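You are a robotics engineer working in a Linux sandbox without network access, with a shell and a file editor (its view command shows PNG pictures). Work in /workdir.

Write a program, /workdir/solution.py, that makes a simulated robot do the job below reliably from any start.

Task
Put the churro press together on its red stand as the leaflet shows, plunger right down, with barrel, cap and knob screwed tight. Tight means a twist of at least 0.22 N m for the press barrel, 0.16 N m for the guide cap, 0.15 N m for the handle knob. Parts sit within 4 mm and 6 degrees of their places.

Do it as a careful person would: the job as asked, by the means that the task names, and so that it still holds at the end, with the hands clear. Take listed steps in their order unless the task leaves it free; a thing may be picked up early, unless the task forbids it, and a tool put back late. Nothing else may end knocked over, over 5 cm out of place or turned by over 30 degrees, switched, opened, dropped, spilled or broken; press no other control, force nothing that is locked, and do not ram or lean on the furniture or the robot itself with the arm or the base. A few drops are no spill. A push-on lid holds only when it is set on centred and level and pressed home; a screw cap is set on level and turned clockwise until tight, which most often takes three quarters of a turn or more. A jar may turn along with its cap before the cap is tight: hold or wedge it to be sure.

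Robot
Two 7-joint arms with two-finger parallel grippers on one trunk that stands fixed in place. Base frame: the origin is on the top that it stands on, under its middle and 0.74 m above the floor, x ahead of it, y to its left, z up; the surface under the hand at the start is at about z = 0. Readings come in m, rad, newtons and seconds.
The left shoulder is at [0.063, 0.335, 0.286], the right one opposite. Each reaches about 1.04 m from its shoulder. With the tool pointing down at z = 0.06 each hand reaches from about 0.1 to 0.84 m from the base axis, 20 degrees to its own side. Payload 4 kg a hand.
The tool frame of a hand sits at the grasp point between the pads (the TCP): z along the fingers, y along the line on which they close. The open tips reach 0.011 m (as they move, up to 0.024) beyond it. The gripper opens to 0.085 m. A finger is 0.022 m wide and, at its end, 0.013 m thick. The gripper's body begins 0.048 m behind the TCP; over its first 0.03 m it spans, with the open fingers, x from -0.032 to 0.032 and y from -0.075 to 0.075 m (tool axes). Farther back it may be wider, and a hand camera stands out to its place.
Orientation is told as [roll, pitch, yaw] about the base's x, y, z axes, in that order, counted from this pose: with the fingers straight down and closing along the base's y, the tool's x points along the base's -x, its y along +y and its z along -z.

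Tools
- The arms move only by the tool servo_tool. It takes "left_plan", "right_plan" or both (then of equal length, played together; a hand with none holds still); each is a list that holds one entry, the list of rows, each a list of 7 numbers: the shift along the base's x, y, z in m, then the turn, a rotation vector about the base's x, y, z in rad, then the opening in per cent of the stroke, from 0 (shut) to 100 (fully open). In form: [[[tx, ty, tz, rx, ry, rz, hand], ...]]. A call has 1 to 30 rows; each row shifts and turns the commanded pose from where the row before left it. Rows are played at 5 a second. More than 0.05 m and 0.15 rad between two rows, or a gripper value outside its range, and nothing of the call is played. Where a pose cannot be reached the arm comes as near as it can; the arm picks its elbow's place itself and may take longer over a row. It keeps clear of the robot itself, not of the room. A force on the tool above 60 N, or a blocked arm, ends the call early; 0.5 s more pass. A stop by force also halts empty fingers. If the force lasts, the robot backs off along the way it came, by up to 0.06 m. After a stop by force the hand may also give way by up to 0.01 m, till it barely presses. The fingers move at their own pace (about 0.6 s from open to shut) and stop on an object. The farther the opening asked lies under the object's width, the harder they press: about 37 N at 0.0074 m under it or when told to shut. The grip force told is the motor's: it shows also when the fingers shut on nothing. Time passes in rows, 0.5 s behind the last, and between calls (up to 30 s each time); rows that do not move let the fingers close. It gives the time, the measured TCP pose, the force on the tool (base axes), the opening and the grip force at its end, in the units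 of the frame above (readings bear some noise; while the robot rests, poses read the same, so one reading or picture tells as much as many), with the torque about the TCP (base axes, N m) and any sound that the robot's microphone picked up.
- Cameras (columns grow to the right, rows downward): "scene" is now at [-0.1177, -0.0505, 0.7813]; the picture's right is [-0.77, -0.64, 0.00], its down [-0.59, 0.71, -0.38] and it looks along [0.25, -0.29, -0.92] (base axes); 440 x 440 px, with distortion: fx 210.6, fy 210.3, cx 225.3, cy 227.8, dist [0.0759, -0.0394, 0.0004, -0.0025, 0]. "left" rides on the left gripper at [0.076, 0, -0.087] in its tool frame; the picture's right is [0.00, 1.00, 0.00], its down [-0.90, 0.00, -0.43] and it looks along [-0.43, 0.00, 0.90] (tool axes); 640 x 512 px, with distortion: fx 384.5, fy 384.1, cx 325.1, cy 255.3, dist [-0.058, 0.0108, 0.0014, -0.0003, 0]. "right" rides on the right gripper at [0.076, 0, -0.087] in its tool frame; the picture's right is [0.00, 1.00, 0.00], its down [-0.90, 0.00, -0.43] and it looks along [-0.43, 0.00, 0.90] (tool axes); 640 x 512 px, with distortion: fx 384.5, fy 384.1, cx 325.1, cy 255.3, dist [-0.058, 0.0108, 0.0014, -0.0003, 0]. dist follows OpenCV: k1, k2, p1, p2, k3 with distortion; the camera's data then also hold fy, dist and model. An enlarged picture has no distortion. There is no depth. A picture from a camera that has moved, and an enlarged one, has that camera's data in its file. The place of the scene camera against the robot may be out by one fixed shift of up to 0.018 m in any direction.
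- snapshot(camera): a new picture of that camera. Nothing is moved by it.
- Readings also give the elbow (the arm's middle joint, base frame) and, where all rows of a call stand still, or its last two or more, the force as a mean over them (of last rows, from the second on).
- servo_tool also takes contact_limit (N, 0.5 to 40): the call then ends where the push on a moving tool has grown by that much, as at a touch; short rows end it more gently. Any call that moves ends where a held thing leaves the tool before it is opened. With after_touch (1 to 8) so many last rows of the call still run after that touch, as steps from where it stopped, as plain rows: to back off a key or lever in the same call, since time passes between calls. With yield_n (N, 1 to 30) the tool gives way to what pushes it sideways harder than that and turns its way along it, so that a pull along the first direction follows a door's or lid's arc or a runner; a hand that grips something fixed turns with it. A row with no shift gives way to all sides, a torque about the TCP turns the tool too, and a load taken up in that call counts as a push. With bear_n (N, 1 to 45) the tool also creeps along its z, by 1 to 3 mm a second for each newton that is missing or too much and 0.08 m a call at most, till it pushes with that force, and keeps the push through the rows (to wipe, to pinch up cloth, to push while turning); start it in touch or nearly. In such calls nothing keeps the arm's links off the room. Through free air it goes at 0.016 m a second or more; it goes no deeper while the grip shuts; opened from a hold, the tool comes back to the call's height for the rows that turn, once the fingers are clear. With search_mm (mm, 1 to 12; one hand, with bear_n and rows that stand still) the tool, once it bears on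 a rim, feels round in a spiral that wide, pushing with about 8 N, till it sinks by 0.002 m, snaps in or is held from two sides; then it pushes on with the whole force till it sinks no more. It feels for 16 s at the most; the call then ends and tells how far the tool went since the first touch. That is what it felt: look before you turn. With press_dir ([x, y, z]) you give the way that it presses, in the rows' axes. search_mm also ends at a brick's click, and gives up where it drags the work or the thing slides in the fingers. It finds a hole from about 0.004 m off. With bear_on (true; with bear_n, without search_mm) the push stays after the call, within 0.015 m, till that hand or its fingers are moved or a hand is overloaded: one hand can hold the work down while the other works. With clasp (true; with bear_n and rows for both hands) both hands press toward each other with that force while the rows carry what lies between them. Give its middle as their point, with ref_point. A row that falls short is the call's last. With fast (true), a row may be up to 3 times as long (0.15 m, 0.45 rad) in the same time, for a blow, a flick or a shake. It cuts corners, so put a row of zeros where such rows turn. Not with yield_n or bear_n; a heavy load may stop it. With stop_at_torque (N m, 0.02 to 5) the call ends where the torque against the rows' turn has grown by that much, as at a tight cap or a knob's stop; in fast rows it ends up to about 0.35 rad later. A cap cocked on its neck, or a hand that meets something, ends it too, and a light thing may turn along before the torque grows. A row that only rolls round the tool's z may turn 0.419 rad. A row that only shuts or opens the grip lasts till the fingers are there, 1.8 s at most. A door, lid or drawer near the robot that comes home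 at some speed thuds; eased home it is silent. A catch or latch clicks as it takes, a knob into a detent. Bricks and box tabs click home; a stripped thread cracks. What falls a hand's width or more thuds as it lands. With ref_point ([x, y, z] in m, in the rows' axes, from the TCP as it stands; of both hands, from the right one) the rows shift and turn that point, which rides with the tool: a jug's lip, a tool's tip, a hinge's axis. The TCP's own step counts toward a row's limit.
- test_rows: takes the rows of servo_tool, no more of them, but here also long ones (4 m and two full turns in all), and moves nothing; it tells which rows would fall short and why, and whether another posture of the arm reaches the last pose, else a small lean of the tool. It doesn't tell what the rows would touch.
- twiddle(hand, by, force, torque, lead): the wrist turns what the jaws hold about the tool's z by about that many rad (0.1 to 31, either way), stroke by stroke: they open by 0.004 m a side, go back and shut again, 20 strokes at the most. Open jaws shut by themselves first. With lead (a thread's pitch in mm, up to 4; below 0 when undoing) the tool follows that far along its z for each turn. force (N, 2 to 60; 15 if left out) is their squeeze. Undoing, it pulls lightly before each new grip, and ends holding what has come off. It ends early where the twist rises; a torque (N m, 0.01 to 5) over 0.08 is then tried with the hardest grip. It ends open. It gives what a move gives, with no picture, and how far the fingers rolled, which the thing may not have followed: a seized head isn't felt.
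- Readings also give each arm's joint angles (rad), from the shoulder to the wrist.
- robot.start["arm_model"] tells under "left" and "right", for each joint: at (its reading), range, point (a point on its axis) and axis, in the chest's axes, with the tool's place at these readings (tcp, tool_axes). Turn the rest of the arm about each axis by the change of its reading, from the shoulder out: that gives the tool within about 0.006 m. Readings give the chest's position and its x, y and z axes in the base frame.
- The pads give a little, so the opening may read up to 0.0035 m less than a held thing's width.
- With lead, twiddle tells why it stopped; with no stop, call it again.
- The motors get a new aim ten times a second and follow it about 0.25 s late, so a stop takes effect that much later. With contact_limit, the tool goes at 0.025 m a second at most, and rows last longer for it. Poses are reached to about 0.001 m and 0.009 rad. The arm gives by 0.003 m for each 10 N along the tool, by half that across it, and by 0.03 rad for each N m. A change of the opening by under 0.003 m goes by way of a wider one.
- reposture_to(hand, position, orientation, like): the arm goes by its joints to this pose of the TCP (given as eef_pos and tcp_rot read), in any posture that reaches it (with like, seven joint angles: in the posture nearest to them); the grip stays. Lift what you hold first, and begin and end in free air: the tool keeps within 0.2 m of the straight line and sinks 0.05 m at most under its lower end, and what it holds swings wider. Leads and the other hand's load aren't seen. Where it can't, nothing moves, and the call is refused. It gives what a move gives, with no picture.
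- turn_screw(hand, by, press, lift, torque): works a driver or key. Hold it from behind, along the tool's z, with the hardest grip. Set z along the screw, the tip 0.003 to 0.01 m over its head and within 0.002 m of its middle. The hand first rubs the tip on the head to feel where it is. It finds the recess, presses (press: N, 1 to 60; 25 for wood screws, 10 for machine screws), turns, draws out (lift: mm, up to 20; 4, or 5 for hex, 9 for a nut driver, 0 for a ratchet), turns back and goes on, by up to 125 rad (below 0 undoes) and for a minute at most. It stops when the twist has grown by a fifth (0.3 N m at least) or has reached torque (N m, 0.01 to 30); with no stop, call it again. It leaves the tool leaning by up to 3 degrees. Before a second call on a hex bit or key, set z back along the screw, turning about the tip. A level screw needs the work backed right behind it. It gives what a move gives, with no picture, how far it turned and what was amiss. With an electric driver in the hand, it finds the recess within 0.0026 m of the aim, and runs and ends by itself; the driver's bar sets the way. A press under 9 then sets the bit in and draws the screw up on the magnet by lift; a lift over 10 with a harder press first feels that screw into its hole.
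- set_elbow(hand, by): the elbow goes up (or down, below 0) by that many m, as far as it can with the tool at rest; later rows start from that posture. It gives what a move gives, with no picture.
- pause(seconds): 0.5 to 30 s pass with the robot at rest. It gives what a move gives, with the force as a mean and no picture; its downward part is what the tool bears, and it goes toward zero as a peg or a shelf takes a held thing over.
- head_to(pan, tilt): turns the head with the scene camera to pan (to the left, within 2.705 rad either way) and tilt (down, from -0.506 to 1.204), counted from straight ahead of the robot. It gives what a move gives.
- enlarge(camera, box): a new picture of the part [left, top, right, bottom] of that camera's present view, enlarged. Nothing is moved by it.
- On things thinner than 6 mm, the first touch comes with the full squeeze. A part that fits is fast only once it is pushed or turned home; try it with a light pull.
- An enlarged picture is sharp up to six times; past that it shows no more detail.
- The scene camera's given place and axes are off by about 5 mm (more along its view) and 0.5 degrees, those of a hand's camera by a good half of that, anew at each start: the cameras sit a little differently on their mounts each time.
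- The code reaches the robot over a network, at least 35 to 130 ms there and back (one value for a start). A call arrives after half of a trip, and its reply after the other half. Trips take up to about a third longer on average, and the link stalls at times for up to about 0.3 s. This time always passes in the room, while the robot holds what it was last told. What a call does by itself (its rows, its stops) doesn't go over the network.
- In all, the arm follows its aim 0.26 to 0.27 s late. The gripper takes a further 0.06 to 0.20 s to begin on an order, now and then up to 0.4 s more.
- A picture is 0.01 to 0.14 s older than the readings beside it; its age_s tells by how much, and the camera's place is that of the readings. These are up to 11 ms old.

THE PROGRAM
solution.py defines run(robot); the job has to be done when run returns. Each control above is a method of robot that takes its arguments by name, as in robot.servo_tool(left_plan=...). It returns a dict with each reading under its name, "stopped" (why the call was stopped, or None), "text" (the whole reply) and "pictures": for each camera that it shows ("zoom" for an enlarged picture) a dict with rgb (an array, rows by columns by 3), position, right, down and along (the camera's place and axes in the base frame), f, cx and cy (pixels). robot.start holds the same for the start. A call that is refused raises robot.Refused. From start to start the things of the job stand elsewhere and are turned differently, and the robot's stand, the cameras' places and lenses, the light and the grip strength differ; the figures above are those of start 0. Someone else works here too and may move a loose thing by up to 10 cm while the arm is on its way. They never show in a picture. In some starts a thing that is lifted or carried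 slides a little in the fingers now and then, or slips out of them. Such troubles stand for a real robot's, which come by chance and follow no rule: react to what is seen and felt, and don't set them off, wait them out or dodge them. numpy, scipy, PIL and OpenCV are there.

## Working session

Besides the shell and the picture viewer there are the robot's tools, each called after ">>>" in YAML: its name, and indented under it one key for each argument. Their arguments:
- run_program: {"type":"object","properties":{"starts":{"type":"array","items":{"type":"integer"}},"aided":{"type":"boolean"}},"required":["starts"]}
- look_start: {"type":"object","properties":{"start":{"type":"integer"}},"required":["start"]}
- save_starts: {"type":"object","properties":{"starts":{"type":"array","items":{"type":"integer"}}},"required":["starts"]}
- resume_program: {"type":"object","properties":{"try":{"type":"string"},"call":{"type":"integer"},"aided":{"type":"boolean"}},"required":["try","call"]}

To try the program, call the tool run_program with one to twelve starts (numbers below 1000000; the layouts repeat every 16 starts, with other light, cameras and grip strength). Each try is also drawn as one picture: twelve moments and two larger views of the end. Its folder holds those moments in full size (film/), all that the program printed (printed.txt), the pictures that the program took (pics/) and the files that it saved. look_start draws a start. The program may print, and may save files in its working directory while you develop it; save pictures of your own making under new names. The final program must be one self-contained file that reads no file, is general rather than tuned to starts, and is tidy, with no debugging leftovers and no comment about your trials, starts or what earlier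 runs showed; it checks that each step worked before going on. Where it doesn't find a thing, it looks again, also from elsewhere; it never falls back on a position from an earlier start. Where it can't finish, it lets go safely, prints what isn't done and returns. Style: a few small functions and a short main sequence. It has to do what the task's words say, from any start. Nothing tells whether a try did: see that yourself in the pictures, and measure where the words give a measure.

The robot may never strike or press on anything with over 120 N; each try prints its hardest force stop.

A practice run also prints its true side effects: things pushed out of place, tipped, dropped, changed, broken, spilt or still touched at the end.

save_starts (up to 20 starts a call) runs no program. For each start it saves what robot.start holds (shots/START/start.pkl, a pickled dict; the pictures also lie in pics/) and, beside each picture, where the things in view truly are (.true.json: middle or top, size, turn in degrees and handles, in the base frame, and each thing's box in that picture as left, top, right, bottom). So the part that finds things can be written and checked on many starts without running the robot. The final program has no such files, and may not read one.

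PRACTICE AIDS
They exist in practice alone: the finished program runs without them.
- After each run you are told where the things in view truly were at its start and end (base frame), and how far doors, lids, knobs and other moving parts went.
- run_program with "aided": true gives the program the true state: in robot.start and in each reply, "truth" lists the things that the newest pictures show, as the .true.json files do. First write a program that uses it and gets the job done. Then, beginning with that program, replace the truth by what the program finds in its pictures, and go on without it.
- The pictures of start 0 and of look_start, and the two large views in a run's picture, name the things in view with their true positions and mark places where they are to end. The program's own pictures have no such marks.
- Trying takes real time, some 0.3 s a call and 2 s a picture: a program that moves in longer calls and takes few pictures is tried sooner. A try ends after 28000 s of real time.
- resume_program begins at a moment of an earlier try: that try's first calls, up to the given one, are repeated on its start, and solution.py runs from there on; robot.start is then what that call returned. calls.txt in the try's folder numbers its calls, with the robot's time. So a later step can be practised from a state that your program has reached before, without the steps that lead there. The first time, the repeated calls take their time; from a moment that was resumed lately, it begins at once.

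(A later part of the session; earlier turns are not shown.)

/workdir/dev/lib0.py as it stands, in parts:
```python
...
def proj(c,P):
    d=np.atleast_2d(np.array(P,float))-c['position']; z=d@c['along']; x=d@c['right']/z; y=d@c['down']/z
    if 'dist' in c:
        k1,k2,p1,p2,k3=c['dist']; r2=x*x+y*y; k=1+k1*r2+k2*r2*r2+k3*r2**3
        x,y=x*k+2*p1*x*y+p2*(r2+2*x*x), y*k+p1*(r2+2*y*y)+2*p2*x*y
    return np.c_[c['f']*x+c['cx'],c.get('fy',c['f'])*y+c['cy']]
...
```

View /tmp/m.png

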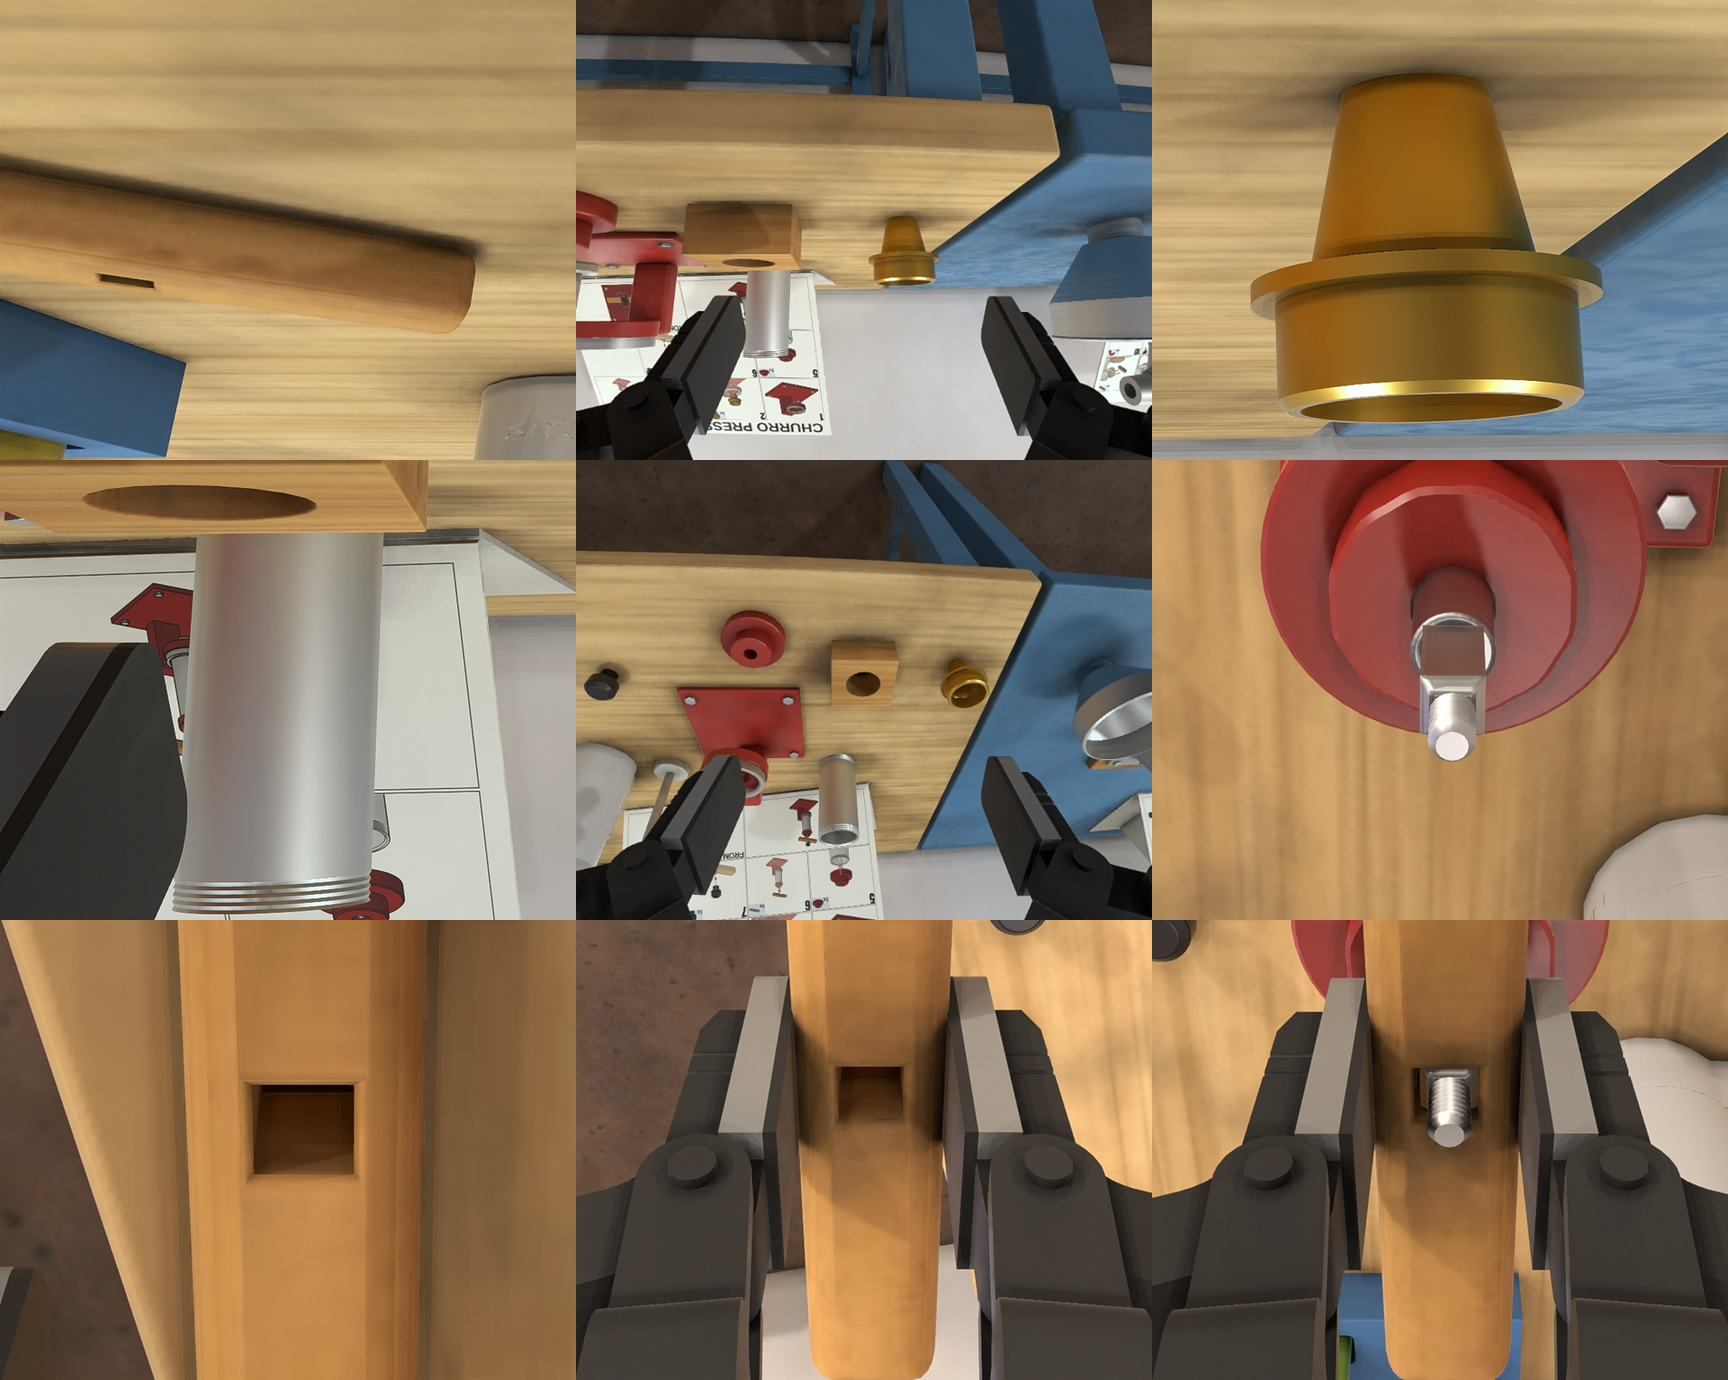

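```bash
mkdir -p /workdir/dev/src; cd /workdir/dev/src; cat > a_geom.py <<'E'
"""Assembles the churro press on its stand: nozzle, barrel, plunger, cap, handle, knob.

The nearer arm finds the parts by fitting their outlines to hand-camera pictures, and sets each
one on the stand's axis by touch. The other hand blocks the handle while the knob is tightened.
"""
import itertools
from dataclasses import dataclass

import cv2
import numpy as np
from scipy import ndimage
from scipy.spatial.transform import Rotation

MM = 0.001
X, Y, UP = np.eye(3)


class Failed(Exception):
    """A step did not work; the message says what was seen or felt."""


# ---------------------------------------------------------------- frames


def spin(axis, angle):
    return cv2.Rodrigues(np.asarray(axis, float) * angle)[0]


def frame(place=(0, 0, 0), axes=np.eye(3)):
    pose = np.eye(4)
    pose[:3, :3], pose[:3, 3] = axes, place
    return pose


def inverse(pose):
    return frame(-pose[:3, :3].T @ pose[:3, 3], pose[:3, :3].T)


def placed(pose, points):
    return points @ pose[:3, :3].T + pose[:3, 3]


def shifted(pose, shift):
    return frame(pose[:3, 3] + shift, pose[:3, :3])


def turned(pose, axes, about):
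    return frame(about + axes @ (pose[:3, 3] - about), axes @ pose[:3, :3])


def unit(v):
    return v / (np.linalg.norm(v, axis=-1, keepdims=True) + 1e-12)


def level(angle):
    return np.array([np.cos(angle), np.sin(angle), 0.0])


def heading(v):
    return np.arctan2(v[1], v[0])


def wrap(angle, period=2 * np.pi):
    return (angle + period / 2) % period - period / 2


def tilt(pose):
    return np.arccos(np.clip(pose[2, 2], -1, 1))


# ---------------------------------------------------------------- shapes (sizes in mm)


def strokes(starts, ends, step):
    """Points and directions along straight lines."""
    points, along = [np.zeros((0, 3))], [np.zeros((0, 3))]
    for a, b in zip(starts, ends):
        count = int(np.linalg.norm(b - a) / step + 0.6)
        points.append(a + np.outer((np.arange(count) + 0.5) / max(count, 1), b - a))
        along.append(np.tile(unit(b - a), (count, 1)))
    return np.vstack(points), np.vstack(along)


class Turned:
    """A solid of revolution: its profile as (z, r) from foot to top, and the rims that show as edges."""

    def __init__(self, profile, rims=(), sides=True):
        self.z, self.r = np.array(profile).T * MM
        self.rims, self.sides = np.array(rims).reshape(-1, 2) * MM, sides

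    def holds(self, points, skin):
        z, r = points[..., 2], np.hypot(points[..., 0], points[..., 1])
        return (z > self.z[0] + skin) & (z < self.z[-1] - skin) & (r < np.interp(z, self.z, self.r) - skin)

    def distance(self, points):
        z, r = points[..., 2, None], np.hypot(points[..., 0], points[..., 1])[..., None]
        over = np.maximum(self.z[:-1] - z, z - self.z[1:])
        out = r - np.maximum(self.r[:-1], self.r[1:])
        gap = np.hypot(np.maximum(over, 0), np.maximum(out, 0)) + np.minimum(np.maximum(over, out), 0)
        return gap.min(-1)

    def edges(self, eye, step):
        starts, ends = [], []
        for z0, z1, r0, r1 in zip(self.z, self.z[1:], self.r, self.r[1:]):
            if self.sides and z1 - z0 > 2 * MM:
                cosine = (r0 + (r1 - r0) / (z1 - z0) * (eye[2] - z0)) / (np.hypot(eye[0], eye[1]) + 1e-9)
                for side in (-1, 1) if abs(cosine) < 1 else ():
                    out = level(heading(eye) + side * np.arccos(cosine))
                    starts.append(r0 * out + z0 * UP)
                    ends.append(r1 * out + z1 * UP)
        found = [strokes(starts, ends, step)]
        for z, r in self.rims:
            a = np.linspace(0, 2 * np.pi, max(int(2 * np.pi * r / step), 8), endpoint=False)
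            found.append((np.c_[r * np.cos(a), r * np.sin(a), z + 0 * a], np.c_[-np.sin(a), np.cos(a), 0 * a]))
        return [np.vstack(part) for part in zip(*found)]

    def skin(self, step):
        rings = [(z, np.interp(z, self.z, self.r)) for z in np.arange(self.z[0], self.z[-1], 2 * step)]
        return Turned([(0, 0), (1, 0)], np.array(rings + list(zip(self.z, self.r))) / MM, False).edges(UP, step)[0]


class Block:
    """A box between two corners, with rounded edges and with lines drawn on it."""

    def __init__(self, low, high, rounding=0.0, lines=(), sides=True):
        low, high = np.array(low) * MM, np.array(high) * MM
        self.middle, self.half, self.rounding = (low + high) / 2, (high - low) / 2, rounding * MM
        self.lines, self.sides = np.array(lines).reshape(-1, 2, 3) * MM, sides
        self.corners = self.middle + self.half * np.array(list(itertools.product((-1, 1), repeat=3)))

    def holds(self, points, skin):
        return self.distance(points) < -skin

    def distance(self, points):
        over = np.abs(points - self.middle) - self.half + self.rounding
        return np.linalg.norm(np.maximum(over, 0), axis=-1) + np.minimum(over.max(-1), 0) - self.rounding

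    def edges(self, eye, step):
        core, eye = self.half - self.rounding, eye - self.middle
        starts, ends = list(self.lines[:, 0]), list(self.lines[:, 1])
        for i, a, b in itertools.product(range(3), (-1, 1), (-1, 1)) if self.sides else ():
            j, k = (i + 1) % 3, (i + 2) % 3
            if (a * eye[j] > core[j]) != (b * eye[k] > core[k]):
                centre, out, half = np.zeros((3, 3))
                centre[j], centre[k], half[i] = a * core[j], b * core[k], core[i]
                out[j], out[k] = a * abs(eye[k] - centre[k]), b * abs(eye[j] - centre[j])
                centre += self.middle + self.rounding * unit(out)
                starts.append(centre - half)
                ends.append(centre + half)
        return strokes(starts, ends, step)

    def skin(self, step):
        ticks = [np.linspace(-h, h, int(np.ceil(2 * h / step)) + 1) for h in self.half]
        grid = np.stack(np.meshgrid(*ticks), -1).reshape(-1, 3)
        return self.middle + grid[(np.abs(grid) > self.half - 1e-6).any(1)]


def square(half, z):
    corners = [(half, half, z), (-half, half, z), (-half, -half, z), (half, -half, z)]
    return list(zip(corners, corners[1:] + corners[:1]))


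SHAPES = {
    "stand": [
        Block((-84, -70, 0), (56, 70, 7), 1),
        Turned([(72, 37), (87, 37), (87, 34.5), (96, 34.5)], [(96, 34.3)], sides=False),
        Block((-65, -19, 7), (-34, 19, 87), sides=False),
    ],
    "nozzle": [
        Turned(
            [(0, 11.5), (30, 17.5), (30, 26.3), (33, 26.3), (33, 22.7), (47.5, 22.7), (49, 21.2)],
            [(0, 11.5), (30, 26.3), (33, 26.3), (47.5, 22.7), (49, 19.3)],
        )
    ],
    "barrel": [Turned([(0, 27), (115, 27)], [(0, 27), (115, 27), (115, 24)])],
    "plunger": [
        Turned(
            [(0, 23.5), (12, 23.5), (12, 6), (138, 6), (138, 5.5), (156, 5.5), (156, 3), (165, 3)],
            [(0, 23.5), (12, 23.5)],
        )
    ],
    "cap": [Turned([(0, 31.5), (13, 31.5), (13, 19), (29, 19)], [(0, 31.5), (13, 31.5), (29, 19), (29, 6.6)])],
    "handle": [Block((-65, -11, 0), (65, 11, 19), 5, square(5, 19) + square(5, 0))],
    "knob": [
        Turned(
            [(0, 8.8), (11, 8.8), (14, 14.8), (25.5, 14.8), (29, 11)],
            [(0, 8.8), (14, 14.8), (25.5, 14.8), (29, 11)],
        )
    ],
    "rest": [Block((-34, -34, 0), (34, 34, 34), 0.5, square(34, 34)), Turned([(0, 18), (34, 18)], [(34, 18)], False)],
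}
RAY_STEPS = np.geomspace(1.0, 170, 16) * MM


def outline(shape, pose, eye, step):
    """Points and directions of the edges that show from the eye's place."""
    eye = placed(inverse(pose), eye)
    points, along = [np.vstack(part) for part in zip(*(solid.edges(eye, step) for solid in shape))]
    rays = points[:, None] + unit(eye - points)[:, None] * RAY_STEPS[:, None]
    seen = ~np.any([solid.holds(rays, 0.2 * MM).any(1) for solid in shape], axis=0)
    return placed(pose, points[seen]), along[seen] @ pose[:3, :3].T


def distance(shape, pose, points):
    local = placed(inverse(pose), points)
    return np.min([solid.distance(local) for solid in shape], axis=0)


def reach_of_tips(width):
    """How far the fingertips stand beyond the grasp point at this opening."""
    return 0.011 + 0.93 * (np.sqrt(0.0571**2 - (width / 2 - 0.0049) ** 2) - 0.043)


def hand_shape(width):
    """The gripper in its tool frame; the two finger ends come first."""
    w, tip = width / MM / 2, reach_of_tips(width) / MM
    sided = [
        ((-11, w, tip - 38), (11, w + 13, tip)),
        ((-15, w + 2, tip - 55), (15, w + 30, tip - 36)),
        ((-19, w * 0.6 + 1, tip - 72), (19, w + 16, tip - 46)),
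        ((-14, 58, -92), (14, 75, -31)),
    ]
    blocks = [
        Block((low[0], min(s * low[1], s * high[1]), low[2]), (high[0], max(s * low[1], s * high[1]), high[2]))
        for low, high in sided
        for s in (1, -1)
    ]
    return blocks + [
        Block((-19, -36, -100), (19, 36, -47)),
        Block((-55, -16, -118), (96, 16, -82)),
        Block((30, -47, -165), (78, 47, -140)),
        Turned([(-330, 39), (-100, 39)]),
    ]

E
cat > b_vision.py <<'E'

# ---------------------------------------------------------------- pictures


class View:
    """One undistorted hand-camera picture; `mount` is the shared correction of the camera's given pose."""

    def __init__(self, picture, tool, width, mount):
        self.lens = np.array([[picture["f"], 0, picture["cx"]], [0, picture.get("fy", picture["f"]), picture["cy"]], UP])
        self.rgb = cv2.undistort(np.ascontiguousarray(picture["rgb"]), self.lens, np.array(picture.get("dist", [0.0] * 5)))
        axes = np.array([picture["right"], picture["down"], picture["along"]]).T
        self.given = frame(picture["position"], Rotation.from_matrix(axes).as_matrix())
        self.tool, self.width, self.mount = tool, width, mount
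        self.mask_fingers()

    @property
    def pose(self):
        return self.given @ self.mount

    @property
    def eye(self):
        return self.pose[:3, 3]

    def project(self, points):
        local = placed(inverse(self.pose), points)
        return (local / np.maximum(local[..., 2:], 0.01)) @ self.lens[:2].T

    def mask_fingers(self):
        self.clear = np.zeros(self.rgb.shape[:2], np.uint8)
        self.clear[4:-4, 4:-4] = 1
        for block in hand_shape(self.width)[:9]:
            hull = cv2.convexHull(self.project(placed(self.tool, block.corners)).round().astype(np.int32))
            cv2.fillConvexPoly(self.clear, hull, 0)
        self.clear = cv2.erode(self.clear, np.ones((9, 9), np.uint8))

    def slopes(self, blur=0.7):
        smooth = cv2.GaussianBlur(self.rgb.astype(np.float32), (0, 0), blur)
        return cv2.Scharr(smooth, -1, 1, 0, scale=1 / 32), cv2.Scharr(smooth, -1, 0, 1, scale=1 / 32)

    def normals(self, points, along):
        pixels = self.project(points)
        return pixels, unit(self.project(points + along * MM) - pixels)[:, ::-1] * (1, -1)


def sample(image, pixels, mode=cv2.INTER_LINEAR):
    return cv2.remap(image, np.ascontiguousarray(pixels, np.float32), None, mode)


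def nearest_edges(view, slopes, points, along, reach):
    """For each outline point: its normal in the picture, and the offset and strength of the edge found along it."""
    pixels, normals = view.normals(points, along)
    offsets = np.arange(-reach - 1, reach + 1.01, 0.5)
    lines = pixels[:, None] + offsets[:, None] * normals[:, None]
    gx, gy = (sample(slope, lines) for slope in slopes)
    nx, ny = normals.T[..., None, None]
    power = np.linalg.norm(gx * nx + gy * ny, axis=-1)
    askew = np.linalg.norm(gy * nx - gx * ny, axis=-1)[:, 1:-1]
    before, here, after = power[:, :-2], power[:, 1:-1], power[:, 2:]
    peaks = (here >= before) & (here > after) & (askew < 0.5 * here + 0.5)
    merit = peaks * here / (here + 12) * np.exp(-0.5 * (offsets[1:-1] / (0.7 * reach)) ** 2)
    best = np.arange(len(points)), merit.argmax(1)
    between = 0.25 * (before - after)[best] / np.minimum((before + after - 2 * here)[best], -1e-6)
    clear = sample(view.clear, pixels[:, None], cv2.INTER_NEAREST)[:, 0] > 0
    return normals, offsets[1:-1][best[1]] + np.clip(between, -0.5, 0.5), (here * peaks)[best] * clear, clear


def edge_equations(view, slopes, shape, pose, reach):
    """Linear equations for a small move of the thing (6) and of the camera on its mount (6), and the edges' support."""
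    step = max(1.2 * MM, np.linalg.norm(view.eye - pose[:3, 3]) * 0.008)
    points, along = outline(shape, pose, view.eye, step)
    normals, offsets, power, clear = nearest_edges(view, slopes, points, along, reach)
    local = placed(inverse(view.pose), points)
    pull = np.c_[normals, -(normals * local[:, :2]).sum(1) / local[:, 2]] * view.lens[0, 0] / local[:, 2:]
    push = pull @ view.pose[:3, :3].T
    rows = np.c_[push, np.cross(points - pose[:3, 3], push), -pull, -np.cross(local, pull)]
    firm = power**2 / (power**2 + 5.0**2)
    weights = firm / (1 + (offsets / (0.35 * reach)) ** 2) ** 2
    return rows, offsets, weights, (firm * np.exp(-0.5 * offsets**2)).sum() / (clear.sum() + 0.2 * len(points))


def nudged(pose, move):
    return frame(pose[:3, 3] + move[:3], spin(move[3:], 1.0) @ pose[:3, :3])


def fit(shape, pose, views, slack, reaches=(5, 4, 3, 2, 2, 1.5), mount_slack=None):
    """Moves the shape onto the edges in the pictures. `slack` (6 x n) spans the moves that are expected.

    With `mount_slack` the camera's mount is corrected as well. Returns the pose and each picture's support.
    """
    slopes = [view.slopes() for view in views]
    basis = np.zeros((12, slack.shape[1] + 6))
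    basis[:6, :-6] = slack
    if mount_slack is not None:
        basis[6:, -6:] = np.diag(mount_slack)
    total = np.zeros(basis.shape[1])
    for reach in reaches:
        parts = [edge_equations(view, slope, shape, pose, reach) for view, slope in zip(views, slopes)]
        rows, offsets, weights = (np.concatenate([part[i] for part in parts]) for i in range(3))
        rows = rows @ basis
        move = np.linalg.solve(rows.T * weights @ rows + np.eye(len(total)), rows.T * weights @ offsets - total)
        total += move
        pose = nudged(pose, basis[:6] @ move)
        views[0].mount[:] = views[0].mount @ nudged(np.eye(4), basis[6:] @ move)
    return pose, np.array([part[3] for part in parts])


ON_TABLE = np.diag([0.01, 0.01, 0, 0, 0, 0.2])[:, [0, 1, 5]]


# ---------------------------------------------------------------- finding things on the table

TILE, CELL = 0.096, 0.004


def edge_field(view):
    """Each pixel's edge direction as a doubled angle, of length 0 (plain) to 1 (sharp edge)."""
    gx, gy = view.slopes(1.0)
    xx, xy, yy = ((a * b).sum(-1) for a, b in ((gx, gx), (gx, gy), (gy, gy)))
    field = np.dstack([xx - yy, 2 * xy]) * (view.clear / (xx + yy + 6.0**2))[..., None]
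    return cv2.GaussianBlur(field.astype(np.float32), (0, 0), 0.8)


def tile_scores(shape, pose, view, field):
    """How well the outline lies on edges for each small shift of the pose along the table."""
    points, along = outline(shape, pose, view.eye, 0.007)
    pixels, (nx, ny) = (pair := view.normals(points, along))[0], pair[1].T
    ticks = np.arange(-TILE / 2, TILE / 2 - 1e-6, CELL, dtype=np.float32)[:, None, None]
    dx, dy = (((view.project(points + axis * 0.03) - view.project(points - axis * 0.03)) / 0.06).astype("f4") for axis in (X, Y))
    grid = (pixels.astype("f4") + ticks * dx)[:, None] + ticks * dy
    found = sample(field, grid.reshape(-1, len(points), 2)).reshape(len(ticks), len(ticks), -1)
    return found @ np.c_[nx * nx - ny * ny, 2 * nx * ny].astype("f4").ravel() / len(points)


def best_views(scores):
    """One score from several pictures: a thing has to show in two or three of them."""
    weights = np.array([1.0, 1.0, 0.5])[: len(scores)]
    return np.tensordot(weights / weights.sum(), -np.sort(-np.asarray(scores), axis=0)[: len(weights)], 1)


def candidates(shape, attitudes, views, tiles, count=6):
    """The likeliest poses on the table, for the given attitudes (poses over the origin)."""
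    fields, found = [edge_field(view) for view in views], []
    for tile in tiles:
        sighted = [(v, f) for v, f in zip(views, fields) if (np.abs(v.project(tile) - v.lens[:2, 2]) < (340, 280)).all()]
        for attitude in attitudes if sighted else ():
            pose = shifted(attitude, tile)
            scores = [tile_scores(shape, pose, view, field) for view, field in sighted]
            scores = best_views(scores + [0 * scores[0]] * (min(len(views), 3) - len(scores)))
            i, j = np.unravel_index(scores.argmax(), scores.shape)
            found.append((scores[i, j], shifted(pose, np.array([i * CELL - TILE / 2, j * CELL - TILE / 2, 0]))))
    chosen = []
    for score, pose in sorted(found, key=lambda item: -item[0]):
        if len(chosen) < count and all(np.abs(pose - other)[:3].dot([0.03, 0.03, 0.03, 1]).max() > 0.015 for _, other in chosen):
            chosen.append((score, pose))
    return chosen

E
cat > /workdir/dev/off.py <<'E'
import sys,pickle,glob,time,numpy as np,cv2,os
def load():
    g={'__name__':'sol'}
    import types; m=types.ModuleType('sol'); sys.modules['sol']=m
    for f in sorted(glob.glob('/workdir/dev/src/[a-y]_*.py')): exec(compile(open(f).read(),f,'exec'),m.__dict__)
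    return m
S=load()
NAMES={'star nozzle':'nozzle','press barrel':'barrel','plunger':'plunger','guide cap':'cap','cross handle':'handle','handle knob':'knob','nozzle rest':'rest'}
from scipy.spatial.transform import Rotation as Rot
def toolT(r,h='right'): return S.frame(r[h+'_eef_pos'],Rot.from_euler('xyz',r[h+'_tcp_rot']).as_matrix()@np.diag([-1.,1,-1]))
def views_of(run,h='right'):
    L=pickle.load(open(glob.glob(f'/workdir/runs/{run}*/log.pkl')[0],'rb')); mount=np.eye(4); V=[];T={};last=None
    for n,k,r in L:
        if h+'_eef_pos' in r: last=r
        for t in r.get('truth',[]): T.setdefault(NAMES.get(t['name'],t['name']),t)
        if h in r.get('pictures',{}) and last is not None:
            v=S.View(r['pictures'][h],toolT(last,h),last[h+'_width'],mount); v.truth={NAMES.get(t['name'],t['name']):t for t in r.get('truth',[])}; V.append(v)
    return V,T
def tpose(t): return S.frame([t['centre'][0],t['centre'][1],t['foot_top_z'][0]],S.spin(S.UP,np.radians(t['yaw'])))
def draw(v,things,scale=2,box=None):
    im=v.rgb.copy(); im[v.clear==0]=im[v.clear==0]//2+np.array([0,60,0],np.uint8)
    im=cv2.resize(im,None,fx=scale,fy=scale,interpolation=cv2.INTER_CUBIC); allp=[]
    for name,pose in things:
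        P,A=S.outline(S.SHAPES[name],pose,v.eye,0.003); uv=v.project(P); allp.append(uv)
        for u in ((uv+.5)*scale-.5):
            if abs(u).max()<1e4: cv2.circle(im,tuple(int(x*16) for x in u),14,(0,255,255),-1,cv2.LINE_AA,4)
    if box:
        c=(np.vstack(allp).min(0)+np.vstack(allp).max(0))/2*scale
        im=cv2.getRectSubPix(im,(box,box),(float(c[0]),float(c[1])))
    return im
def tile(ims,out='/tmp/m.png',W=1800):
    rows=[[]];w=0
    for i in ims:
        if w+i.shape[1]>W and rows[-1]: rows.append([]);w=0
        rows[-1].append(i);w+=i.shape[1]
    H=sum(max(i.shape[0] for i in r) for r in rows); M=np.zeros((H,max(sum(i.shape[1] for i in r) for r in rows),3),np.uint8);y=0
    for r in rows:
        x=0
        for i in r: M[y:y+i.shape[0],x:x+i.shape[1]]=i;x+=i.shape[1]
        y+=max(i.shape[0] for i in r)
    cv2.imwrite(out,M[...,::-1])
RUNS=[os.path.basename(d) for d in sorted(glob.glob('/workdir/runs/018*')+glob.glob('/workdir/runs/020*'))]
def ring_of(T):
    y=T['rest']['centre'][1]; return np.array([0.158,-0.55,0]) if y<-0.6 else np.array([0.208,-0.25 if y>-0.4 else -0.30,0])
E
cd /workdir/dev; cat > /tmp/t1.py <<'E'
import sys; sys.path.insert(0,'/workdir/dev')
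from off import *
for run in RUNS:
    V,T=views_of(run); pose=S.frame(ring_of(T))
    rel=S.inverse(V[0].tool)@V[0].given
    ms=np.array([3e-3]*3+[0.006]*3)
    t=time.time()
    pose,sup=S.fit(S.SHAPES['stand'],pose,V,S.ON_TABLE,(12,10,8,6,4,3,2,2,1.5,1.5),ms)
    m=V[0].mount; tr=S.inverse(V[0].tool)@V[0].pose
    print(run,(pose[:2,3]*1e3).round(2),round(np.degrees(S.heading(pose[:3,0])),2),'given',(rel[:3,3]*1e3).round(1),'true',(tr[:3,3]*1e3).round(1),np.degrees(Rot.from_matrix(m[:3,:3]).as_rotvec()).round(2),sup.round(2),round(time.time()-t,1))
    if run.endswith('40'):
        for v in V: v.mask_fingers()
        tile([draw(v,[('stand',pose)],3,600) for v in V[-3:]]+[draw(v,[('stand',pose)],4,600) for v in V[1:4]])
E
python3 /tmp/t1.py
```

```text
018_start16 [ 208.15 -300.59] 0.11 given [ 76.8  -0.1 -85.6] true [ 79.1  -0.  -89.1] [-0.27  0.05 -0.23] [0.47 0.63 0.66 0.64 0.53 0.56 0.67 0.59] 0.4
018_start17 [ 157.32 -550.09] -0.07 given [ 76.4   0.3 -85.7] true [ 74.3   1.  -90.1] [ 0.26  0.   -0.06] [0.58 0.64 0.62 0.41 0.58 0.6  0.6  0.5 ] 0.3
018_start18 [ 207.63 -300.53] -0.03 given [ 76.6  -0.3 -85.2] true [ 75.1  -0.3 -89. ] [-0.08  0.38  0.1 ] [0.55 0.65 0.66 0.7  0.58 0.61 0.71 0.58] 0.4
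018_start21 [ 158.29 -550.12] 0.12 given [ 75.8  -0.5 -85.6] true [ 76.4   1.7 -84.4] [-0.07 -0.19 -0.07] [0.64 0.62 0.66 0.52 0.56 0.64 0.6  0.5 ] 0.3
018_start22 [ 207.94 -300.23] -0.14 given [ 76.6  -0.4 -85.3] true [ 76.8  -4.2 -93.6] [-0.22 -0.04 -0.1 ] [0.47 0.44 0.68 0.74 0.65 0.52 0.67 0.6 ] 0.3
018_start28 [ 158.54 -550.59] -0.03 given [ 76.6  -0.1 -85.6] true [ 72.7   1.8 -84.8] [-0.07 -0.16 -0.2 ] [0.61 0.62 0.67 0.56 0.62 0.65 0.6  0.57] 0.4
020_start35 [ 158.6  -550.27] -0.13 given [ 76.7  -0.3 -85.6] true [ 78.9  -0.7 -85.6] [0.04 0.26 0.09] [0.52 0.63 0.66 0.52 0.54 0.52 0.66 0.57 0.57] 0.4
020_start36 [ 157.82 -550.35] -0.11 given [ 76.7  -0.1 -85.4] true [ 77.3   4.2 -86.7] [-0.13 -0.09  0.01] [0.56 0.62 0.65 0.5  0.59 0.44 0.64 0.61 0.51] 0.4
020_start37 [ 157.76 -550.67] 0.15 given [ 76.9  -0.3 -85. ] true [ 79.8  -0.2 -92. ] [-0.18  0.14 -0.08] [0.52 0.56 0.65 0.51 0.5  0.45 0.61 0.62 0.5 ] 0.4
020_start38 [ 206.78 -300.91] 0.06 given [ 76.5   0.3 -85.5] true [ 79.1  -1.2 -90.7] [ 0.32 -0.13 -0.16] [0.38 0.41 0.54 0.58 0.65 0.56 0.29 0.42 0.36] 0.4
020_start39 [ 206.71 -249.92] 0.33 given [ 76.2   0.2 -85.5] true [ 77.4  -1.4 -91.3] [0.02 0.99 0.19] [0.3  0.55 0.52 0.61 0.53 0.61 0.38 0.27 0.37] 0.4
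020_start40 [ 207.97 -300.64] 0.12 given [ 76.8  -0.2 -85. ] true [ 80.1   0.2 -89.4] [ 0.22 -0.01  0.05] [0.59 0.65 0.72 0.68 0.72 0.67 0.61 0.73 0.67] 0.4
020_start41 [ 158.34 -549.93] 0.12 given [ 76.1  -0.6 -85.5] true [ 76.3   1.9 -85. ] [0.16 0.01 0.09] [0.48 0.55 0.6  0.56 0.51 0.48 0.65 0.58 0.52] 0.4
020_start42 [ 207.01 -300.23] 0.03 given [ 76.9  -0.3 -85.5] true [ 75.   -2.5 -92.8] [-0.15  0.51 -0.14] [0.47 0.62 0.68 0.7  0.71 0.61 0.51 0.55 0.58] 0.4
020_start43 [ 157.77 -550.21] 0.31 given [ 76.2  -0.6 -85. ] true [ 76.5  -3.1 -91.8] [ 1.    0.39 -0.39] [0.27 0.34 0.51 0.43 0.4  0.28 0.38 0.34 0.36] 0.4
020_start45 [ 157.28 -549.55] 0.19 given [ 75.9   0.1 -84.9] true [ 73.5   2.  -88.3] [ 0.11 -0.05 -0.33] [0.49 0.58 0.65 0.54 0.55 0.48 0.57 0.61 0.49] 0.4
020_start46 [ 208.14 -300.64] 0.15 given [ 76.6  -0.4 -85.9] true [ 74.6   0.2 -87.6] [-0.08 -0.1   0.08] [0.57 0.65 0.68 0.67 0.7  0.58 0.5  0.67 0.6 ] 0.4
020_start47 [ 207.15 -300.41] 0.16 given [ 75.9  -0.3 -85.3] true [ 75.9  -2.  -89.9] [ 0.79 -0.17 -0.21] [0.51 0.51 0.71 0.71 0.65 0.61 0.37 0.47 0.48] 0.3
```

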